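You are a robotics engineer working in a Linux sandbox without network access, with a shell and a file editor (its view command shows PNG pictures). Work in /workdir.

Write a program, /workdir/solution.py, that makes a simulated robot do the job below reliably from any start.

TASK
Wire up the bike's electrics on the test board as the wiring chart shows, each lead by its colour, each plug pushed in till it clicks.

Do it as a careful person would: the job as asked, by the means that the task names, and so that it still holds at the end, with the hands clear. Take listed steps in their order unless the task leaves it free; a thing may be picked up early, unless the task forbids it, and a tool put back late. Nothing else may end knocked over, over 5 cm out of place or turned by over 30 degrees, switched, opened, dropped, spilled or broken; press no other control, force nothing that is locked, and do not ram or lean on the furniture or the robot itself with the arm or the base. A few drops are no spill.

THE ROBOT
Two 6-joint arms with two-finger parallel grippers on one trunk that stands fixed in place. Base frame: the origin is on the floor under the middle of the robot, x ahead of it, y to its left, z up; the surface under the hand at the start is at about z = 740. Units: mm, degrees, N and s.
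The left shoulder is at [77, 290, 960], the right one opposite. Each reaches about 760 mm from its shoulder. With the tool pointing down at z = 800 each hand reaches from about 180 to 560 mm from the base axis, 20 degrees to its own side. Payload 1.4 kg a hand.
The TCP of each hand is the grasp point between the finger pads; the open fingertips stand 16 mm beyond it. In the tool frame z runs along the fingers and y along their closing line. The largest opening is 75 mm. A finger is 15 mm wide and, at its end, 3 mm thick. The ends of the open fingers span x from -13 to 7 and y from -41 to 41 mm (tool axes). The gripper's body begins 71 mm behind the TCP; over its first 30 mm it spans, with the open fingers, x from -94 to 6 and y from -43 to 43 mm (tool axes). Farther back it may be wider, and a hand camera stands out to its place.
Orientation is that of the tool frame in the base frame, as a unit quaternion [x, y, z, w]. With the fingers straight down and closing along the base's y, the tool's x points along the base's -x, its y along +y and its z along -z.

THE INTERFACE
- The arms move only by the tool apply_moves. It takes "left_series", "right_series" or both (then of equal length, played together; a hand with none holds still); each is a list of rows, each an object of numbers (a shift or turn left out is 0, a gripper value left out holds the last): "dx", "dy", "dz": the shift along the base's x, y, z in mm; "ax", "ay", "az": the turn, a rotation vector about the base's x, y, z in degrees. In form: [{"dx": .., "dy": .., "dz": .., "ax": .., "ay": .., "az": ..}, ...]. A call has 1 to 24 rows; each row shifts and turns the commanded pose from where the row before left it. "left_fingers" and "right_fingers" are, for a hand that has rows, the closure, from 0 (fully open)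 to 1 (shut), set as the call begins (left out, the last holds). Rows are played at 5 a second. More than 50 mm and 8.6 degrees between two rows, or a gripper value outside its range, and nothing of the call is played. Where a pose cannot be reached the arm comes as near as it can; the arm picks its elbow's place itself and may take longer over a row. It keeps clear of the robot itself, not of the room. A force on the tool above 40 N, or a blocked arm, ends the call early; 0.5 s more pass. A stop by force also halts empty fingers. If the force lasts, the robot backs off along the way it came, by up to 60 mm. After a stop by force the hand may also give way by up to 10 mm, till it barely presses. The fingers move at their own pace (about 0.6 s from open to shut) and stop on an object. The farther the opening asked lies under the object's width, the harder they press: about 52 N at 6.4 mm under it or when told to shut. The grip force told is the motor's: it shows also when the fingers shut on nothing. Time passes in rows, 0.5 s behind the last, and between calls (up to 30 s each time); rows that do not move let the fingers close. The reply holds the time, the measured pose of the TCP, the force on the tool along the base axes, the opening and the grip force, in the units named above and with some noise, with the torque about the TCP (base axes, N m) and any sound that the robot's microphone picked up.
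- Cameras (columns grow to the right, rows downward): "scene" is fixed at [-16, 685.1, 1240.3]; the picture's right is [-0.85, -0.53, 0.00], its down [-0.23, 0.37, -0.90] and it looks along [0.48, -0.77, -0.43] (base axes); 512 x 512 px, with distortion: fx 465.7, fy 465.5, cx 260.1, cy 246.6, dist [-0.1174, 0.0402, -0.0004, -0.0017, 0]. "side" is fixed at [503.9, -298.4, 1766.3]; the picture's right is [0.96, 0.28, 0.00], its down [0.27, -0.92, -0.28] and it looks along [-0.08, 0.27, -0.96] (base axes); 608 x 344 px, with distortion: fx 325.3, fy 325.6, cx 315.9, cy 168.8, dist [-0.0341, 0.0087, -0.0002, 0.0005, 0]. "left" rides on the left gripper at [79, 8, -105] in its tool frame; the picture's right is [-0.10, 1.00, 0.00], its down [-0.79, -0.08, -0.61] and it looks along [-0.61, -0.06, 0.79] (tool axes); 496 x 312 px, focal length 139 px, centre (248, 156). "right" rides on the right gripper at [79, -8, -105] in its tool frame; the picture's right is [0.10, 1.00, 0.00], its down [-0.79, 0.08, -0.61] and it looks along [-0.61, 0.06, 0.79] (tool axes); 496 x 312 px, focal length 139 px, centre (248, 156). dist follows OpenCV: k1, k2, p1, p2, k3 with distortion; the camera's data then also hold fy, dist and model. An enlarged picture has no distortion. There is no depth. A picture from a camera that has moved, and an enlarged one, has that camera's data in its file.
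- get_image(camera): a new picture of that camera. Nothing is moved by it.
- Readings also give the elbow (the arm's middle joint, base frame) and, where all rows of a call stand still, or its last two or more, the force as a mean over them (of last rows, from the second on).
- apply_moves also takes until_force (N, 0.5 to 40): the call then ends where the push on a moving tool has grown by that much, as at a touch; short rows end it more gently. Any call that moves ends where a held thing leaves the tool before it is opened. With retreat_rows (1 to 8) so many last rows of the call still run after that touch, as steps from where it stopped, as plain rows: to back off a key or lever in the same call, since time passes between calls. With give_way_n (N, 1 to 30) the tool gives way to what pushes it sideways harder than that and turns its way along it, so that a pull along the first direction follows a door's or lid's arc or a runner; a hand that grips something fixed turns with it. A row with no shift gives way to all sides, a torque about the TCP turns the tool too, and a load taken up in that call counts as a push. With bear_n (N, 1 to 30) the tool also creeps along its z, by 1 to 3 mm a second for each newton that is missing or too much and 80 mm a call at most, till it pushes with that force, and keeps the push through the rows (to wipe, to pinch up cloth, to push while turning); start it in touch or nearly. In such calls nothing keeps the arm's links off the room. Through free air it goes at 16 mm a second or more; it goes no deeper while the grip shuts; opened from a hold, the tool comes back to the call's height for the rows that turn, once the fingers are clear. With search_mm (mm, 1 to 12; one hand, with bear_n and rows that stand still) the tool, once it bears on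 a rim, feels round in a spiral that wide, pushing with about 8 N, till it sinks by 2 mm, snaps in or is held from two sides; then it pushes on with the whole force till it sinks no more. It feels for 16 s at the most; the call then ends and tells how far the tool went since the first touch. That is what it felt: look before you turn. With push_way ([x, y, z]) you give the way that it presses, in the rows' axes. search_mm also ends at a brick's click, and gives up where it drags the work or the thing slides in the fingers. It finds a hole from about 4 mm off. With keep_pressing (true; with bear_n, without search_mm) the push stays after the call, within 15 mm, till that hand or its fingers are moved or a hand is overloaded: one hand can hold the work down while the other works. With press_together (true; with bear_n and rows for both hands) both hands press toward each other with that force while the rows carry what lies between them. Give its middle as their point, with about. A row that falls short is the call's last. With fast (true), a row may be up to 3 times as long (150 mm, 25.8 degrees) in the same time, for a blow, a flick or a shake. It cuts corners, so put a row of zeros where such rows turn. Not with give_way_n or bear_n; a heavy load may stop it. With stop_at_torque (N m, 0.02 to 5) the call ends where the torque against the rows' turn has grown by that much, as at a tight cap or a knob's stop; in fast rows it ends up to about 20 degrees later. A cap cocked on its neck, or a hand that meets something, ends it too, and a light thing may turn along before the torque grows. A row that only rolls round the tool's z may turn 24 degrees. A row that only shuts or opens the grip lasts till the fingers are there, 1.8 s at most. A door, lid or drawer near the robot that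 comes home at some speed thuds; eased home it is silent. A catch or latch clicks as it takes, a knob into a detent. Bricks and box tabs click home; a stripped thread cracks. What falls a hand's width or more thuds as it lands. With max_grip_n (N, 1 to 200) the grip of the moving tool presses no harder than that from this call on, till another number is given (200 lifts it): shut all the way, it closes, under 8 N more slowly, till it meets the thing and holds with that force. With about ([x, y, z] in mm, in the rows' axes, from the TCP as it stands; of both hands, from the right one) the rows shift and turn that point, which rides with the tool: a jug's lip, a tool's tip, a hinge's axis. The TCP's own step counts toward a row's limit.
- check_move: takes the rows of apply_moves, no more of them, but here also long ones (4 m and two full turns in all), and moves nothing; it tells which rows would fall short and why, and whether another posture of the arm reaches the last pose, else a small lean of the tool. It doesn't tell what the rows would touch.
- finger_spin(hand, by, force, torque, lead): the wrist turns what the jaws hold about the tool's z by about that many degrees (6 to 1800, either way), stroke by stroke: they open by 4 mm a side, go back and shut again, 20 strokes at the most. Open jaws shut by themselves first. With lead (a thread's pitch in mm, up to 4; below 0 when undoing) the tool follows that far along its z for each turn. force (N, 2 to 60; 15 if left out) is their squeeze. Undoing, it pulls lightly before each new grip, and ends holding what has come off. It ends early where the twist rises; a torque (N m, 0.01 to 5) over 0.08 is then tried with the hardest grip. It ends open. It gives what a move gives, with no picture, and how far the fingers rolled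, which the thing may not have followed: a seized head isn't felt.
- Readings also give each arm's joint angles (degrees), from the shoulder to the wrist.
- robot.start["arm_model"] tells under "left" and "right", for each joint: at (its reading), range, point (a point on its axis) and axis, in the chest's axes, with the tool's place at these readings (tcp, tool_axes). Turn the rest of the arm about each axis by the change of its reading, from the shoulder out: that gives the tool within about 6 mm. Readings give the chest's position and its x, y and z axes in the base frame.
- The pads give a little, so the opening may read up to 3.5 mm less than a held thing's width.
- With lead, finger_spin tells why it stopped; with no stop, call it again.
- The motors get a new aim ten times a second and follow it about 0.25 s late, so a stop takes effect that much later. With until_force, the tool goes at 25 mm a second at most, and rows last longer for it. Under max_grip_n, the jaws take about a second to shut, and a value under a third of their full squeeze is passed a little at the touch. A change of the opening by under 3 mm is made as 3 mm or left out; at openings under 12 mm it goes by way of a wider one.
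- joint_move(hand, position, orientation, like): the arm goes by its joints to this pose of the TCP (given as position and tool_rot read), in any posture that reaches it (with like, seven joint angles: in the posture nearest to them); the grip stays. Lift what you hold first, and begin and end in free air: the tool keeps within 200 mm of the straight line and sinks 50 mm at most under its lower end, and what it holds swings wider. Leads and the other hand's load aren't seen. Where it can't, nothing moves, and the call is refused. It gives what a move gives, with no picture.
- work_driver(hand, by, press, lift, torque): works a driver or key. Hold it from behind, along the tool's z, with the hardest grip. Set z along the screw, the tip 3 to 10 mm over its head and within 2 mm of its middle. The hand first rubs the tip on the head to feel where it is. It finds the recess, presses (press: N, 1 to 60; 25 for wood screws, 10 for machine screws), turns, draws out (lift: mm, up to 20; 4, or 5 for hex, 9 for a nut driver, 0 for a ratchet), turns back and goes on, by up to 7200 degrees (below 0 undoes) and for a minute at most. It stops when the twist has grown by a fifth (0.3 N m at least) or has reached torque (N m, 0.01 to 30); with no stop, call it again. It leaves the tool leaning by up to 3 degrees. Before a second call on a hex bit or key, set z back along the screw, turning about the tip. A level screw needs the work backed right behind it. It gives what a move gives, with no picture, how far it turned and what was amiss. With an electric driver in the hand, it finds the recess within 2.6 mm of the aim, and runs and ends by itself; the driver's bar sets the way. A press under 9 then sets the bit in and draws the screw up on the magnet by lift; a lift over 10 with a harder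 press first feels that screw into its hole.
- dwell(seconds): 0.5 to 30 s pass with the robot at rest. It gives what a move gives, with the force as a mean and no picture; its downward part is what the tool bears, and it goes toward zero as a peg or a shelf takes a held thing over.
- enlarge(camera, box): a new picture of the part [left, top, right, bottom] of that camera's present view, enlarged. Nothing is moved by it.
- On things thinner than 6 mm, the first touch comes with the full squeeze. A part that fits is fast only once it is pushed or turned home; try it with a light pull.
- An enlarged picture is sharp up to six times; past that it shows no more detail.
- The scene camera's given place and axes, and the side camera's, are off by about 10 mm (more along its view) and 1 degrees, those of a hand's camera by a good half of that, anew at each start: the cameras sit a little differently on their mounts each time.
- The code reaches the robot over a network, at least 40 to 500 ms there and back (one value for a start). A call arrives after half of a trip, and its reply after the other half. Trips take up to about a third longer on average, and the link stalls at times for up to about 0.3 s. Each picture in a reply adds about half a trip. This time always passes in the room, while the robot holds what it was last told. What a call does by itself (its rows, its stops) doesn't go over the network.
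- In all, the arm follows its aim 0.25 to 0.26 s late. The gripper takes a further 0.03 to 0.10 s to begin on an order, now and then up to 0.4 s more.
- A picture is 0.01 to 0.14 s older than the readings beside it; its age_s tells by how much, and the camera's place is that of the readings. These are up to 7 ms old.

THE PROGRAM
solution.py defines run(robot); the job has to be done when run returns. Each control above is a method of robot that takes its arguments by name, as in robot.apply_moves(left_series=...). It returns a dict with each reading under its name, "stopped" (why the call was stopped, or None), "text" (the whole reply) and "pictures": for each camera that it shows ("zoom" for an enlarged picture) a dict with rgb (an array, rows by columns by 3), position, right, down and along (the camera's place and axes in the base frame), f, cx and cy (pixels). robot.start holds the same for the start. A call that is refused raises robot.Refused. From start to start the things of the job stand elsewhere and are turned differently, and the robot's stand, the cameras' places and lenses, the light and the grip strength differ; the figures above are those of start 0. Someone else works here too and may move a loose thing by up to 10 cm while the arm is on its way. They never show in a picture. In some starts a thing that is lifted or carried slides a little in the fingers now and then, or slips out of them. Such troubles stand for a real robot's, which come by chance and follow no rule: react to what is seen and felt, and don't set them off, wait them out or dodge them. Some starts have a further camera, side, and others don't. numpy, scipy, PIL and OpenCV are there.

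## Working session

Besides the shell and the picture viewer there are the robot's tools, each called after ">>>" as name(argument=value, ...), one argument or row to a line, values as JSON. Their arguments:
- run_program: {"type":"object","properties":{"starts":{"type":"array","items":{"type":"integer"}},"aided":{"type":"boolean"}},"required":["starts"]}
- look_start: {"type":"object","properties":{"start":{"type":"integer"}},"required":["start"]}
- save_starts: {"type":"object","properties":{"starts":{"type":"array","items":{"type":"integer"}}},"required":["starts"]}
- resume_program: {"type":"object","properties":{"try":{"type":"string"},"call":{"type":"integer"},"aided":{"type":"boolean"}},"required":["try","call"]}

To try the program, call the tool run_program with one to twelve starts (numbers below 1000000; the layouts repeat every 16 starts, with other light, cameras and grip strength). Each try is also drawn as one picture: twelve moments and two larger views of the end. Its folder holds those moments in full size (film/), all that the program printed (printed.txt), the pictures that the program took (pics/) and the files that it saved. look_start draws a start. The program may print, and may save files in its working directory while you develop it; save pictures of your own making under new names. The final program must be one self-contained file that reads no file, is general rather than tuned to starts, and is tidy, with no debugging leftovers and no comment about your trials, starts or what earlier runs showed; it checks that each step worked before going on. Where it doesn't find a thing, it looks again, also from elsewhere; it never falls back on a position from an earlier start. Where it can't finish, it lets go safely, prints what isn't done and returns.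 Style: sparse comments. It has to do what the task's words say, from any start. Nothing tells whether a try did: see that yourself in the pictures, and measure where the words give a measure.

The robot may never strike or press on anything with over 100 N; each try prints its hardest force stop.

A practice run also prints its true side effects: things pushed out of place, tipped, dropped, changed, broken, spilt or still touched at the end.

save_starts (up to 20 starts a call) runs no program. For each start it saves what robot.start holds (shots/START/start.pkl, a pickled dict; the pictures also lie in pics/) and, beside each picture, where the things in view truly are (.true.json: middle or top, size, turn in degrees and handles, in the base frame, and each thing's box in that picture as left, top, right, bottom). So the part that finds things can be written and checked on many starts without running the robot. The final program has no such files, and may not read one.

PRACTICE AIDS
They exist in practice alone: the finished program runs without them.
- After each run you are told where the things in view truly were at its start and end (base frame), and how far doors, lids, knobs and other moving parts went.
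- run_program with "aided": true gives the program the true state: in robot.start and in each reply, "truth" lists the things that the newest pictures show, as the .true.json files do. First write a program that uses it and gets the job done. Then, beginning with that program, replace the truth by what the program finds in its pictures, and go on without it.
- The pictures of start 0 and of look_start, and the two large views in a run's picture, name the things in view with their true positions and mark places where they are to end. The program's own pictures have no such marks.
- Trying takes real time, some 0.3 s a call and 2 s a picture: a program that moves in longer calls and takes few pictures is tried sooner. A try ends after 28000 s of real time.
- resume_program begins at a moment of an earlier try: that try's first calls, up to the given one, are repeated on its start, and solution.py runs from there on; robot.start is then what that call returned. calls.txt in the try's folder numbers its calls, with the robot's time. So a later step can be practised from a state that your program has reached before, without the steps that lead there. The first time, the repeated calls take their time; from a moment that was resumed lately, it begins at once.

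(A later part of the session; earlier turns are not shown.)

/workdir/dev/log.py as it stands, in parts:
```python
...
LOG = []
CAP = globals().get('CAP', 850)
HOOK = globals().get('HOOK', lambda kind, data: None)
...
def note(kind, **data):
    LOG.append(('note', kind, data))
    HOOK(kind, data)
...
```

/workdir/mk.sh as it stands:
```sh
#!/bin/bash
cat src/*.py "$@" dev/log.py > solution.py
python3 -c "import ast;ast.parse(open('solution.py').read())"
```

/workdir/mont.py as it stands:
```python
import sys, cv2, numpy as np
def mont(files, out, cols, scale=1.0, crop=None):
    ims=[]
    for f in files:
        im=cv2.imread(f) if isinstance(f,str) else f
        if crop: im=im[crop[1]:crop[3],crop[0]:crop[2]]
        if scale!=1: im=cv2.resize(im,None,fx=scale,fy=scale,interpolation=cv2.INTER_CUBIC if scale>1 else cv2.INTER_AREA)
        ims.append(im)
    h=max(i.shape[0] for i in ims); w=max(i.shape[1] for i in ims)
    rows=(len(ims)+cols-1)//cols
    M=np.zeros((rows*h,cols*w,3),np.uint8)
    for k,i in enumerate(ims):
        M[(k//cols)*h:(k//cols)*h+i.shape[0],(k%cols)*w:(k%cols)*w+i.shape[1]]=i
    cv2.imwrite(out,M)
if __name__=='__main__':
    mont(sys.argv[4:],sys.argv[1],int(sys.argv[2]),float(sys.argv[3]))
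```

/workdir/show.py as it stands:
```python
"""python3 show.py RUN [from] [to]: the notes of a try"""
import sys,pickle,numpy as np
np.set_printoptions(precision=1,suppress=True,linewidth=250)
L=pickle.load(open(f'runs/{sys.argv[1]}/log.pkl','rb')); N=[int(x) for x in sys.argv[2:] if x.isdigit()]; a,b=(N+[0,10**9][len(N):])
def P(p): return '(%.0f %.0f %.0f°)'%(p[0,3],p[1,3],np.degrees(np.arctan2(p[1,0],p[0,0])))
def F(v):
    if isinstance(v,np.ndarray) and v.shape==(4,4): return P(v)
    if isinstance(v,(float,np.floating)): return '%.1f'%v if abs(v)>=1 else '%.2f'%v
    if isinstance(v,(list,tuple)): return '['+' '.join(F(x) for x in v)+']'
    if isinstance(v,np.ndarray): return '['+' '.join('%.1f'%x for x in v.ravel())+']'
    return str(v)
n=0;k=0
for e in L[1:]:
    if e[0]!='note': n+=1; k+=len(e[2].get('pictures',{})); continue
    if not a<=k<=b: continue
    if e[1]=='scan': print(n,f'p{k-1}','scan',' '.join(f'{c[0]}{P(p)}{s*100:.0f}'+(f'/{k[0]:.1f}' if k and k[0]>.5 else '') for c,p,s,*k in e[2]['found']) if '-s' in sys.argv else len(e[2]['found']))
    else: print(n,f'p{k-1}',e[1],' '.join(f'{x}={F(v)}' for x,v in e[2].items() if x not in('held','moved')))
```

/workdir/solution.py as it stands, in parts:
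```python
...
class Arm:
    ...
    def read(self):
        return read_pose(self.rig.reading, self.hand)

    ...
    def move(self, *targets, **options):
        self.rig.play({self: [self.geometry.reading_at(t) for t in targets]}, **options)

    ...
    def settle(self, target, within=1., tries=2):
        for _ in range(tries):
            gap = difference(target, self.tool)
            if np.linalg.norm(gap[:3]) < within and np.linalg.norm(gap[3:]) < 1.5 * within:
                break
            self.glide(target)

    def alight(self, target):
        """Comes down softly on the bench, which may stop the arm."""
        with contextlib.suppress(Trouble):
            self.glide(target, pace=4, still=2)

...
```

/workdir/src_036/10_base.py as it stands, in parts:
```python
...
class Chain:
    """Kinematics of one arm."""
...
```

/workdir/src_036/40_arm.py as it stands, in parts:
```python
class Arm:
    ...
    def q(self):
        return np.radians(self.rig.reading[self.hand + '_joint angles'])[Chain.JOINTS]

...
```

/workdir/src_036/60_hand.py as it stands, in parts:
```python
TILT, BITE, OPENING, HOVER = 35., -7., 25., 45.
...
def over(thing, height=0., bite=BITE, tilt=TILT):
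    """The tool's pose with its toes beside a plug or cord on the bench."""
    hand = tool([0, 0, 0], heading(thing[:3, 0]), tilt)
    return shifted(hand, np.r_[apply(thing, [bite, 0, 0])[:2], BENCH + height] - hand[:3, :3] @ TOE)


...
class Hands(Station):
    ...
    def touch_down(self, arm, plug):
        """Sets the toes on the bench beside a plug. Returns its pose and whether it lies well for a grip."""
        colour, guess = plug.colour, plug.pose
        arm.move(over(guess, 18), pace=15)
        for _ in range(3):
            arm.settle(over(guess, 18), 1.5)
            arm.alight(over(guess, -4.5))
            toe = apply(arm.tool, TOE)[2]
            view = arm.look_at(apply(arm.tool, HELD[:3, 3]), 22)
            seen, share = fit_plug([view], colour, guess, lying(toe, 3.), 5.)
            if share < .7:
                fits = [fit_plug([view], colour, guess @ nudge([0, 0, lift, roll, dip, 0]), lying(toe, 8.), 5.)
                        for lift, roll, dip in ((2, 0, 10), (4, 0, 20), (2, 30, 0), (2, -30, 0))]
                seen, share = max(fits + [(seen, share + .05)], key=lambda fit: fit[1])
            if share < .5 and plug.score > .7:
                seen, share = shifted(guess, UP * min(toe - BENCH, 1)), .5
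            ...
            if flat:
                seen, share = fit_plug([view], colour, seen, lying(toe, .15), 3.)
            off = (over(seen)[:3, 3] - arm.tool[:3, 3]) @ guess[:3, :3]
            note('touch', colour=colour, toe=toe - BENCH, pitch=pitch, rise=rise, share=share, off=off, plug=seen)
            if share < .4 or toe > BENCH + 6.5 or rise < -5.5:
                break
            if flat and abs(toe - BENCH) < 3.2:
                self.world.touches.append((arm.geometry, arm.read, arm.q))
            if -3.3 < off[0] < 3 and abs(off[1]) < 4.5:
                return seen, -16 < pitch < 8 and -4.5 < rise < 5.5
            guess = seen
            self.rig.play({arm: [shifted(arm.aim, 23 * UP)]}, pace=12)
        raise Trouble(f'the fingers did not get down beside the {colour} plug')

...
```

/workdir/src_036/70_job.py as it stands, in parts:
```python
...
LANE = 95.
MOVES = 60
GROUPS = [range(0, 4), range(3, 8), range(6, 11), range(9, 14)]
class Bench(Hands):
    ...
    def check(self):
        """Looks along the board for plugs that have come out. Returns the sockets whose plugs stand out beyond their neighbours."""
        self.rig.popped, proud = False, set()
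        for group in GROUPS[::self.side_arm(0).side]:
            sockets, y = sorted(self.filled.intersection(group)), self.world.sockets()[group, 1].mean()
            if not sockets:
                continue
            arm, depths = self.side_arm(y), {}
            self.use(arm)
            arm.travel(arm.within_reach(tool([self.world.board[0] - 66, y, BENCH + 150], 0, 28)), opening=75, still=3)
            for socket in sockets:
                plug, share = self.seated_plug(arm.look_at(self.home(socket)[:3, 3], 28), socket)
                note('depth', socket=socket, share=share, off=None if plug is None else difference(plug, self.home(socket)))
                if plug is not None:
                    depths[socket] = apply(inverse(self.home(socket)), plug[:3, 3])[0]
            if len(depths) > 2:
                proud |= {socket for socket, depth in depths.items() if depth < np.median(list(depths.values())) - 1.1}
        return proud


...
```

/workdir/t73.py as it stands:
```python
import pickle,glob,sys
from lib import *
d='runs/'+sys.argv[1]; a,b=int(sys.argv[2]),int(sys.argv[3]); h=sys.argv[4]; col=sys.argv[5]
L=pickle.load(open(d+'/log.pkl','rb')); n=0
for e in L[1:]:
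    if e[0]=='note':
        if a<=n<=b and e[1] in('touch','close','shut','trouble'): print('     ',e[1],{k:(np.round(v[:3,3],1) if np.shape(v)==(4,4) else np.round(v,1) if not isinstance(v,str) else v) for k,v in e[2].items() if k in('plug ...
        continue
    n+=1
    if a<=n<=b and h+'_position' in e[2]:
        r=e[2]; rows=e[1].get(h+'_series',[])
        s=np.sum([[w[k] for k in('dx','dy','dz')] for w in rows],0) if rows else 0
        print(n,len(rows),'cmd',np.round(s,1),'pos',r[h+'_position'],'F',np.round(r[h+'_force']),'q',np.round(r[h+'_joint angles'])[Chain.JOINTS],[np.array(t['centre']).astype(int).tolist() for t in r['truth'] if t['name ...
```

```bash
cd /workdir && cat > t76.py <<'EOF'
import pickle,glob,sys
from lib import *
R=[]
for d in sorted(glob.glob(f'runs/{sys.argv[1]}_start*')):
    L=pickle.load(open(d+'/log.pkl','rb')); n=0; hist=[]
    for e in L[1:]:
        if e[0]!='note':
            n+=1
            if 'left_position' in e[2]: hist.append((n,e))
            continue
        t,x=e[1:]
        if t=='touch':
            m,c=hist[-1]; h='left' if 'left_series' in c[1] else 'right'; r=c[2]
            F=np.array(r[h+'_force']); q=np.array(r[h+'_joint angles'])[Chain.JOINTS]
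            R.append((q[2],F[2],np.linalg.norm(F),x['toe'],x['rise'],x['off'][0],bool(r['stopped']),r[h+'_position'][0],x['share'],hist[-2][1][2][h+'_position'][2]-r[h+'_position'][2]))
            if r['stopped']: print(d[5:],m,np.round(R[-1],1))
R=np.array(R,float)
for lo,hi in((0,100),(100,120),(120,130),(130,140),(140,145),(145,150),(150,170)):
    s=R[(R[:,0]>=lo)&(R[:,0]<hi)&(R[:,6]==0)&(R[:,3]<5)]
    print(lo,hi,len(s),'Fz',np.percentile(s[:,1],[5,50,95]).round(),'|F|',np.percentile(s[:,2],[50,95]).round(),'toe',np.percentile(s[:,3],[5,50,95]).round(1),'rise',np.percentile(s[:,4],[10,50,90]).round(1),'off',np.percentile(s[:,5],[10,50,90]).round(1),'desc',np.percentile(s[:,9],[10,50,90]).round(1))
s=R[(R[:,8]>.85)&(R[:,3]<5)&(abs(R[:,4])<3)]
print(np.corrcoef(s[:,[3,4,5,1,9]].T).round(2)); print(np.polyfit(s[:,3],s[:,4],1),np.polyfit(s[:,3],s[:,5],1))
EOF
python3 t76.py 036; python3 t73.py 036_start26 172 180 right purple;  python3 t73.py 036_start34 188 197 right blue
```

```text
036_start26 177 [157.6   0.8   2.6   0.8  -0.6  -2.6   1.  343.4   1.   16. ]
036_start31 277 [147.8   0.1   1.    0.4  -0.3  -0.5   1.  393.7   1.   17.5]
036_start32 61 [154.7  -2.    2.7   1.6  -0.8  -0.7   1.  348.3   0.8  16.3]
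0 100 26 Fz [1. 3. 4.] |F| [3. 6.] toe [-0.   1.8  4. ] rise [-1.  -0.   0.4] off [-4.  -1.8  0.9] desc [13.8 16.8 18.8]
100 120 44 Fz [1. 3. 5.] |F| [4. 6.] toe [-0.2  0.6  3.1] rise [-1.1  0.   0.8] off [-4.8 -1.1  1.6] desc [14.2 16.4 17.8]
120 130 41 Fz [2. 4. 8.] |F| [5. 8.] toe [-0.6  0.3  1.7] rise [-1.   0.1  1.1] off [-2.7 -0.5  2. ] desc [15.4 17.1 18.2]
130 140 79 Fz [2. 6. 9.] |F| [ 6. 10.] toe [-0.7  0.2  3.2] rise [-1.1 -0.   0.8] off [-6.  -1.6  1.7] desc [15.1 17.1 18.5]
140 145 22 Fz [3. 8. 9.] |F| [ 8. 10.] toe [-0.5  0.1  1.6] rise [-0.8 -0.   1.2] off [-5.4 -1.7  1.8] desc [16.1 17.1 17.7]
145 150 22 Fz [ 4.  8. 10.] |F| [ 9. 12.] toe [-0.5  0.   2.1] rise [-0.5  0.1  3.8] off [-7.5 -1.1  1.2] desc [15.  17.4 18.7]
150 170 25 Fz [ 4.  8. 19.] |F| [ 9. 21.] toe [-0.3  0.3  3.4] rise [-1.7 -0.3  2.8] off [-5.9 -2.1  4. ] desc [14.3 16.6 18.3]
[[ 1.   -0.4  -0.5   0.01 -0.58]
 [-0.4   1.    0.23 -0.    0.34]
 [-0.5   0.23  1.   -0.04  0.39]
 [ 0.01 -0.   -0.04  1.    0.01]
 [-0.58  0.34  0.39  0.01  1.  ]]
[-0.27  0.12] [-1.15 -0.53]
172 12 cmd [   4.4 -326.9 -134.5] pos [340.1, -273.1, 801.7] F [-2.  2.  2.] q [  2.   1. 156. -13.  80. -11.] [[344, -222, 746], [358, -268, 746]] 
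      close {'plug': array([ 352.8, -271.5,  746.8]), 'share': np.float64(1.0)}
174 3 cmd [  1.2   0.4 -26.8] pos [343.4, -273.0, 774.7] F [-1.  1.  4.] q [  1.  10. 157. -23.  80. -11.] [[344, -222, 746], [358, -268, 746]] 
175 2 cmd [-1.9  0.1  0.1] pos [340.5, -272.6, 773.4] F [ 1. -0.  1.] q [  1.  10. 157. -23.  80. -11.] [[344, -222, 746], [358, -268, 746]] 
176 2 cmd [ 1.  -0.3  1.4] pos [340.6, -273.0, 773.8] F [ 0.  1. -2.] q [  1.  10. 157. -22.  80. -11.] [[344, -222, 746], [358, -268, 746]] 
177 8 cmd [  1.2   0.1 -21.3] pos [343.4, -272.0, 757.8] F [-2.  1.  1.] q [  1.  16. 158. -29.  79. -11.] [[344, -222, 746], [358, -268, 746]] stopped in row 7 (ri
      touch {'toe': np.float64(0.8), 'share': np.float64(1.0), 'off': array([-2.6,  0.1, -0.8]), 'plug': array([ 352. , -271.1,  747.3])}
179 4 cmd [0. 0. 0.] pos [343.5, -272.1, 757.8] F [1. 0. 1.] q [  1.  16. 158. -29.  79. -11.] [[344, -222, 746], [358, -269, 747]] 
      shut {'opening': np.float64(12.0)}
180 3 cmd [-9.9 -2.9 29.6] pos [333.8, -274.6, 785.5] F [ 2.  2. -3.] q [  1.   5. 158. -19.  79. -11.] [[344, -222, 746], [349, -271, 774]] 
      close {'plug': array([ 390. , -220.5,  747. ]), 'share': np.float64(1.0)}
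189 3 cmd [  2.2  -1.9 -27. ] pos [375.0, -210.5, 776.3] F [1. 1. 2.] q [ 18.  16. 148. -20.  96.   8.] [] 
190 2 cmd [ 1.7 -2.8 -0.5] pos [375.4, -212.7, 774.2] F [-2. -0. -0.] q [ 17.  17. 147. -20.  96.   8.] [] 
191 2 cmd [ 1.3 -0.6  1.6] pos [377.4, -214.5, 775.3] F [-3.  1.  1.] q [ 17.  17. 147. -20.  96.   8.] [] 
192 8 cmd [ -0.4   1.3 -22. ] pos [377.7, -212.9, 758.4] F [-3. -1.  6.] q [ 17.  21. 148. -26.  96.   8.] [] 
      touch {'toe': np.float64(0.7), 'share': np.float64(0.9), 'off': array([-2.3,  1.2, -0.5]), 'plug': array([ 388.4, -219. ,  747.1])}
194 4 cmd [0. 0. 0.] pos [377.6, -212.3, 758.9] F [ 1. -0. -4.] q [ 17.  21. 148. -26.  96.   8.] [] stopped in row 1 (ri
195 4 cmd [0. 0. 0.] pos [378.0, -212.7, 758.6] F [-0. -0.  1.] q [ 17.  21. 148. -26.  96.   8.] [] 
      shut {'opening': np.float64(12.0)}
196 3 cmd [-9.9 -2.2 29.6] pos [368.7, -215.1, 787.3] F [ 1. -0. -3.] q [ 17.  12. 149. -18.  96.   8.] [] 
197 7 cmd [25.3 76.7 26.7] pos [391.6, -139.5, 813.8] F [-0. -2.  2.] q [ 31.  16. 133.  -2. 108.  26.] [] 
```

```bash
cd /workdir && cat > t77.py <<'EOF'
import pickle,glob,sys,collections
c=collections.Counter()
for d in sorted(glob.glob('runs/*_start*')):
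    try: L=pickle.load(open(d+'/log.pkl','rb'))
    except Exception: continue
    s=[e[2].get('stops so far') for e in L if e[0] not in('note',) and isinstance(e[2],dict) and e[2].get('stops so far')]
    if s: print(d[5:],s[-1],end=' ; ')
EOF
python3 t77.py; echo; python3 t73.py 036_start32 444 454 right white | cut -c1-200; python3 show.py 036_start29 108 113 -s | cut -c1-200 | grep -v scan
```

```text
009_start0 2 ; 011_start2 2 ; 011_start4 1 ; 012_start2 2 ; 013_start2 2 ; 015_start6 3, the hardest at 40 N ; 015_start8 9, the hardest at 55 N ; 016_start1 3, the hardest at 40 N ; 016_start2 6, the hardest at 47 N ; 016_start4 2, the hardest at 44 N ; 016_start6 8, the hardest at 44 N ; 017_start1 14, the hardest at 40 N ; 017_start5 13, the hardest at 40 N ; 017_start6 8, the hardest at 40 N ; 017_start8 3, the hardest at 40 N ; 018_start5 1 ; 021_start6 1, the hardest at 40 N ; 022_start6 1, the hardest at 40 N ; 023_start6 1, the hardest at 40 N ; 024_start6 2, the hardest at 40 N ; 025_start6 2, the hardest at 40 N ; 027_start6 6, the hardest at 40 N ; 028_start6 9, the hardest at 40 N ; 029_start6 1, the hardest at 40 N ; 032_start16 1 ; 032_start17 4, the hardest at 41 N ; 032_start18 1, the hardest at 40 N ; 032_start19 1 ; 032_start20 1, the hardest at 40 N ; 032_start21 1 ; 032_start23 1, the hardest at 40 N ; 032_start24 3, the hardest at 52 N ; 036_start26 1, the hardest at 40 N ; 036_start31 1, the hardest at 40 N ; 036_start32 2, the hardest at 40 N ; 036_start34 2, the hardest at 40 N ; 
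444 3 cmd [ -3.1   0.  -27.1] pos [417.9, 92.4, 788.0] F [1. 0. 1.] q [ 54.  54.  73.  33. 122.  67.] [[452, 122, 746], [441, 75, 746]] 
445 2 cmd [-0.3  0.5 -5.9] pos [416.1, 91.8, 780.9] F [-1. -1.  1.] q [ 53.  54.  74.  32. 121.  65.] [[452, 122, 746], [441, 75, 746]] 
446 2 cmd [1.5 1.1 1.2] pos [416.5, 91.9, 780.9] F [-1. -2. -0.] q [ 53.  54.  74.  32. 121.  65.] [[452, 122, 746], [441, 75, 746]] 
447 8 cmd [  1.3   1.1 -21.4] pos [417.6, 93.8, 764.0] F [-0.  1.  3.] q [ 54.  57.  74.  30. 122.  66.] [[452, 122, 746], [441, 75, 746]] 
      touch {'toe': np.float64(0.1), 'share': np.float64(0.9), 'off': array([ 0.8, -1. , -0.1]), 'plug': array([427.7,  70.6, 746.6])}
449 4 cmd [0. 0. 0.] pos [418.7, 94.9, 764.3] F [1. 2. 2.] q [ 53.  56.  74.  29. 121.  65.] [[452, 122, 746], [442, 78, 747]] 
      shut {'opening': np.float64(11.8)}
450 3 cmd [-11.8   1.7  38.4] pos [407.1, 96.7, 793.2] F [ 6.  8. -3.] q [ 55.  52.  74.  34. 122.  67.] [[452, 122, 746], [431, 78, 774]] 
451 24 cmd [  7.6 -24.9 462.1] pos [413.3, 74.8, 1197.0] F [ -5.  -6. -12.] q [46.  3. 89.  5. 90.  4.] [[453, 115, 778], [436, 89, 1181]] 
      trouble {'text': 'the right arm did not follow'}
452 18 cmd [ -63.5  -11.8 -398.8] pos [349.9, 58.7, 861.7] F [-1.  1.  1.] q [ 60.  27. 106.  16. 128.  54.] [[408, 85, 746], [378, 45, 846]] 
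453 4 cmd [0. 0. 0.] pos [349.1, 59.0, 861.0] F [ 1. -1.  1.] q [ 60.  28. 106.  16. 128.  55.] [[408, 85, 747], [386, 58, 750]] 
454 14 cmd [ -39.2 -459.5  143.2] pos [309.2, -398.8, 1002.2] F [-2.  2. -3.] q [-21.  -4. 102.  68.  86. -18.] [[408, 85, 747], [386, 58, 750]] 
461 p107 sight socket=11 holes=[9 11 12] shift=[-0.7 0.6 -0.4]
468 p107 probe now=[8.3 1.4 0.5]
469 p107 push now=[13.3 1.9 1.3] clicked=True stopped=None
469 p107 try socket=11 aim=[0 0] clicked=True
473 p108 spot cost=91.8 spot=(434 -298 2°)
473 p108 plan colour=blue hand=right socket=9 spot=(434 -298 2°) side=-1
473 p108 take colour=blue hand=right plug=(396 -393 23°) socket=9
475 p109 close colour=blue plug=(399 -396 23°) share=0.93 crowding=0.00
478 p110 touch colour=blue toe=0.51 pitch=0.45 rise=0.70 share=0.97 off=[0.5 1.1 -0.4] plug=(399 -395 23°)
479 p110 shut opening=11.9
481 p110 hoisted opening=11.9 hook=[423.4 -434.3 1213.3] hand=right
482 p110 hanging opening=11.9 hook=[474.8 -299.9 1213.5] hand=right
483 p110 landed opening=11.9 spot=(434 -298 2°) hand=right
487 p111 sight socket=9 holes=[] shift=[-0.0 -0.1 0.0]
495 p111 probe now=[6.7 -0.5 3.8]
496 p111 push now=[4.7 -0.2 3.7] clicked=False stopped=None
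497 p111 push now=[4.6 0.2 3.5] clicked=False stopped=None
499 p111 push now=[4.7 2.3 -0.6] clicked=False stopped=None
499 p111 try socket=9 aim=[0 0] clicked=False
506 p111 probe now=[6.6 -0.6 4.8]
507 p111 push now=[4.9 -0.1 3.3] clicked=False stopped=None
508 p111 push now=[4.8 0.2 3.4] clicked=False stopped=None
510 p111 push now=[5.2 -0.3 -0.4] clicked=False stopped=None
510 p111 try socket=9 aim=[0 2] clicked=False
511 p111 trouble colour=blue text=the blue plug did not go in
511 p111 spot cost=21.7 spot=(442 -194 2°)
511 p111 put colour=blue spot=(442 -194 2°)
518 p112 spot cost=75.8 spot=(422 -311 2°)
518 p112 plan colour=blue hand=right socket=12 spot=(422 -311 2°) side=1
518 p112 take colour=blue hand=right plug=(443 -285 -4°) socket=12
```

```bash
cd /workdir && cat > t78.py <<'EOF'
import pickle,glob,sys
from lib import *
allv=[]
for d in sorted(glob.glob(f'runs/{sys.argv[1]}_start*')):
    L=pickle.load(open(d+'/log.pkl','rb')); n=k=0; groups=[]; lastmove=0
    for e in L[1:]:
        if e[0]!='note':
            n+=1; k+=len(e[2].get('pictures',{}))
            if e[0]=='apply_moves': lastmove=n
            continue
        t,x=e[1:]
        if t=='depth':
            if not groups or groups[-1][0]!=lastmove: groups.append((lastmove,[]))
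            groups[-1][1].append((x['socket'],None if x['off'] is None else x['off'][0],x['share'],k-1))
    for m,g in groups:
        v=np.array([y[1] for y in g if y[1] is not None]); med=np.median(v); allv+=[(y[1]-med,y[2]) for y in g if y[1] is not None]
        if (v-med).min()<-.9 or len(v)<len(g): print(d[5:],m,'med %.1f'%med,' '.join('%d:%s(%.2f p%d)'%(y[0],'None' if y[1] is None else '%.1f'%(y[1]-med),y[2],y[3]) for y in g))
a=np.array(allv); print(len(a),np.percentile(a[:,0],[0,1,5,25,75,95,99,100]).round(2),np.percentile(a[:,1],[0,1,5,25,50]).round(2))
EOF
python3 t78.py 036
```

```text
036_start28 553 med 0.0 9:0.3(1.00 p107) 10:-1.2(0.94 p108) 11:0.5(0.95 p109) 12:-0.6(0.87 p110) 13:0.0(1.00 p111)
036_start28 559 med -0.6 6:-1.6(1.00 p112) 7:0.0(0.94 p113) 8:0.2(0.93 p114) 9:0.2(1.00 p115) 10:-0.9(1.00 p116)
036_start28 600 med -0.7 6:-1.3(1.00 p133) 7:-0.0(0.92 p134) 8:0.3(0.98 p135) 9:0.3(1.00 p136) 10:0.0(1.00 p137)
036_start28 635 med -0.7 6:-1.1(1.00 p153) 7:-0.1(0.98 p154) 8:0.1(0.93 p155) 9:0.2(1.00 p156) 10:0.0(1.00 p157)
036_start30 503 med 1.1 0:0.2(0.31 p98) 1:-0.2(1.00 p99) 2:0.5(0.98 p100) 3:-0.9(1.00 p101)
036_start33 516 med -0.5 0:0.7(0.30 p111) 1:0.3(0.96 p112) 2:-1.0(1.00 p113) 3:-0.3(1.00 p114)
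036_start34 516 med 0.3 9:-0.6(0.96 p100) 10:0.0(1.00 p101) 11:0.1(1.00 p102) 12:-1.0(1.00 p103) 13:0.1(0.98 p104)
036_start34 528 med -2.6 3:0.0(1.00 p110) 4:-1.0(0.90 p111) 5:0.1(1.00 p112) 6:-0.3(1.00 p113) 7:0.6(1.00 p114)
036_start35 464 med 1.5 0:1.2(0.25 p89) 1:0.3(0.98 p90) 2:-1.0(1.00 p91) 3:-0.3(1.00 p92)
036_start36 432 med -0.5 9:0.3(1.00 p86) 10:0.7(1.00 p87) 11:0.0(0.98 p88) 12:-1.0(1.00 p89) 13:-1.7(1.00 p90)
036_start37 488 med 1.1 0:0.9(0.37 p95) 1:0.0(1.00 p96) 2:-1.1(0.98 p97) 3:-0.0(1.00 p98)
036_start37 493 med 0.0 3:1.4(1.00 p99) 4:0.0(0.90 p100) 5:-0.1(1.00 p101) 6:0.1(1.00 p102) 7:-1.3(1.00 p103)
036_start37 535 med -0.5 3:1.4(1.00 p125) 4:0.0(0.94 p126) 5:-0.2(1.00 p127) 6:0.1(0.98 p128) 7:-1.4(1.00 p129)
036_start37 541 med 1.0 0:0.1(0.29 p130) 1:-0.1(1.00 p131) 2:-1.0(0.98 p132) 3:0.2(1.00 p133)
036_start37 570 med -0.3 3:1.4(1.00 p145) 4:0.0(0.96 p146) 5:-0.1(1.00 p147) 6:0.2(0.96 p148) 7:-1.2(1.00 p149)
323 [-1.66 -1.33 -0.91 -0.33  0.27  0.97  1.4   1.43] [0.2  0.28 0.39 0.98 1.  ]
```

```bash
cd /workdir && cat > t79.py <<'EOF'
import pickle,glob,sys
from lib import *
P=[];first=[]
for pre in sys.argv[1:]:
 for d in sorted(glob.glob(f'runs/{pre}_start*')):
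    L=pickle.load(open(d+'/log.pkl','rb')); prev=None
    for e in L[1:]:
        if e[0]!='note': continue
        t,x=e[1:]
        if t=='take': prev=None
        if t=='touch':
            if prev is not None: P.append((prev['off'][0],x['off'][0],prev['toe'],x['toe'],prev['rise'],x['rise']))
            else: first.append((x['off'][0],x['off'][1],x['toe'],x['rise']))
            prev=x
P=np.array(P); P=P[(abs(P[:,0])<16)&(abs(P[:,1])<12)]
print(len(P),np.polyfit(P[:,0],P[:,1],1)); print(P[np.argsort(P[:,0])].round(1)[:,:4].tolist())
f=np.array(first); print(len(f),np.percentile(f[:,0],[2,10,25,50,75,90,98]).round(1),np.percentile(f[:,1],[2,10,50,90,98]).round(1))
EOF
python3 t79.py 036 034
```

```text
65 [-0.42 -2.96]
[[-14.7, 5.6, 3.8, 6.6], [-11.7, 6.3, 3.8, 1.1], [-10.2, -0.6, 3.1, 3.1], [-9.8, 4.3, 3.3, 1.3], [-9.6, -3.5, 2.4, 2.7], [-8.4, -0.4, 2.8, 2.8], [-8.2, 3.2, 3.4, 3.0], [-7.9, 3.0, 1.7, -0.0], [-7.3, 0.9, 3.3, 3.1], [-7.3, 0.6, 2.2, 2.4], [-6.8, -2.8, 1.9, 0.6], [-6.8, 3.5, 1.1, -0.1], [-6.7, -1.3, 2.1, 2.1], [-6.3, 4.8, 3.3, 3.4], [-6.1, -0.6, 1.5, 2.0], [-6.0, 1.0, 4.0, 4.5], [-6.0, -0.1, 0.8, 1.1], [-5.9, 0.7, 2.9, 3.1], [-5.9, 0.1, 0.7, 0.9], [-5.7, -3.0, 0.4, 0.5], [-5.7, 3.6, 3.1, 3.4], [-5.7, -1.3, -0.1, 0.1], [-5.5, -0.6, -0.1, 0.0], [-5.2, -0.7, 1.0, 1.6], [-5.1, -0.0, 5.3, 5.1], [-5.0, -2.4, 1.7, 1.9], [-4.9, -1.3, 0.2, 0.4], [-4.6, 0.4, 0.2, 0.2], [-4.4, -0.9, 1.5, 1.6], [-4.4, -2.7, 0.0, 2.9], [-4.4, -0.4, 0.1, -0.0], [-4.4, -9.4, 0.5, 2.2], [-4.3, -3.1, 3.1, 3.5], [-4.2, -2.2, 1.1, 1.5], [-4.2, -2.4, 3.8, 3.7], [-4.1, -0.6, 0.1, 0.4], [-4.0, -1.6, 3.9, 3.8], [-4.0, -4.4, 0.2, 0.5], [-3.9, -2.2, -0.1, 0.1], [-3.9, -1.7, 0.1, -0.0], [-3.8, -3.5, 3.2, 3.7], [-3.8, 1.4, 1.5, 1.6], [-3.7, -6.0, 1.3, 4.0], [-3.7, -1.4, 0.4, 0.4], [-3.6, -2.9, 3.0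, 3.3], [-3.6, -5.2, 0.7, 1.2], [-3.6, -4.6, 0.1, 0.2], [-3.6, -0.5, 0.7, 0.5], [-3.5, -1.9, 2.2, 2.7], [-3.5, -1.1, 0.3, 0.1], [-3.5, -3.5, 2.7, 2.2], [-3.5, 0.3, 3.7, 3.5], [3.1, -3.6, -0.5, 0.7], [3.2, -3.1, -0.0, 0.3], [3.2, -3.9, 3.0, 3.2], [3.2, -4.4, -0.4, 0.1], [3.3, -7.9, -0.5, 1.7], [3.6, -4.3, 3.4, 3.0], [3.8, -6.8, -0.6, 1.1], [3.9, -5.7, -0.7, 0.4], [4.2, 4.4, 0.2, 0.3], [4.3, -5.4, 1.3, 3.3], [4.8, -3.5, 3.4, 3.2], [5.3, -5.5, -0.2, -0.1], [6.3, -1.6, 1.1, 1.2]]
234 [-14.5  -5.7  -2.8  -1.1   0.5   1.7   3.2] [-2.5 -1.8  0.1  1.9  3.6]
```

```bash
cd /workdir && python3 - <<'EOF'
def sub(f,a,b):
    s=open(f).read(); assert s.count(a)==1,(f,a,s.count(a)); open(f,'w').write(s.replace(a,b))
f='src/60_hand.py'
sub(f,'''        colour, guess = plug.colour, plug.pose
        arm.move(over(guess, 18), pace=15)
        for _ in range(3):
            arm.settle(over(guess, 18), 1.5)
            arm.alight(over(guess, -4.5))
''','''        colour, guess, bite = plug.colour, plug.pose, BITE
        arm.move(over(guess, 18), pace=15)
        for tolerance in (3.5, 4.2, 5.):
            arm.settle(over(guess, 18, bite), 1.5)
            arm.alight(over(guess, -4.5, bite))
''')
sub(f,"            if -3.3 < off[0] < 3 and abs(off[1]) < 4.5:","            if abs(off[0]) < tolerance and abs(off[1]) < 4.5:")
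sub(f,"            guess = seen\n","            guess, bite = seen, BITE - 1 - np.clip(.35 * off[0], -3.5, 2)\n")
f='src/70_job.py'
sub(f,"MOVES = 60","MOVES = 90")
sub(f,"values())) - 1.1}","values())) - 1.5}")
sub('dev/log.py',"'CAP', 850","'CAP', 1300")
EOF
cat > final.py <<'EOF'
"""builds the clean solution.py: no notes, no logger"""
import glob,re,ast
s=''.join(open(f).read() for f in sorted(glob.glob('src/*.py')))
s=''.join(l for l in s.splitlines(True) if not re.match(r'\s*note\(',l))
assert 'note(' not in s
ast.parse(s); open('solution.py','w').write(s)
EOF
python3 final.py && python3 -m pyflakes solution.py 2>&1 | head; ./mk.sh
```

```text
python3.13: No module named pyflakes
```

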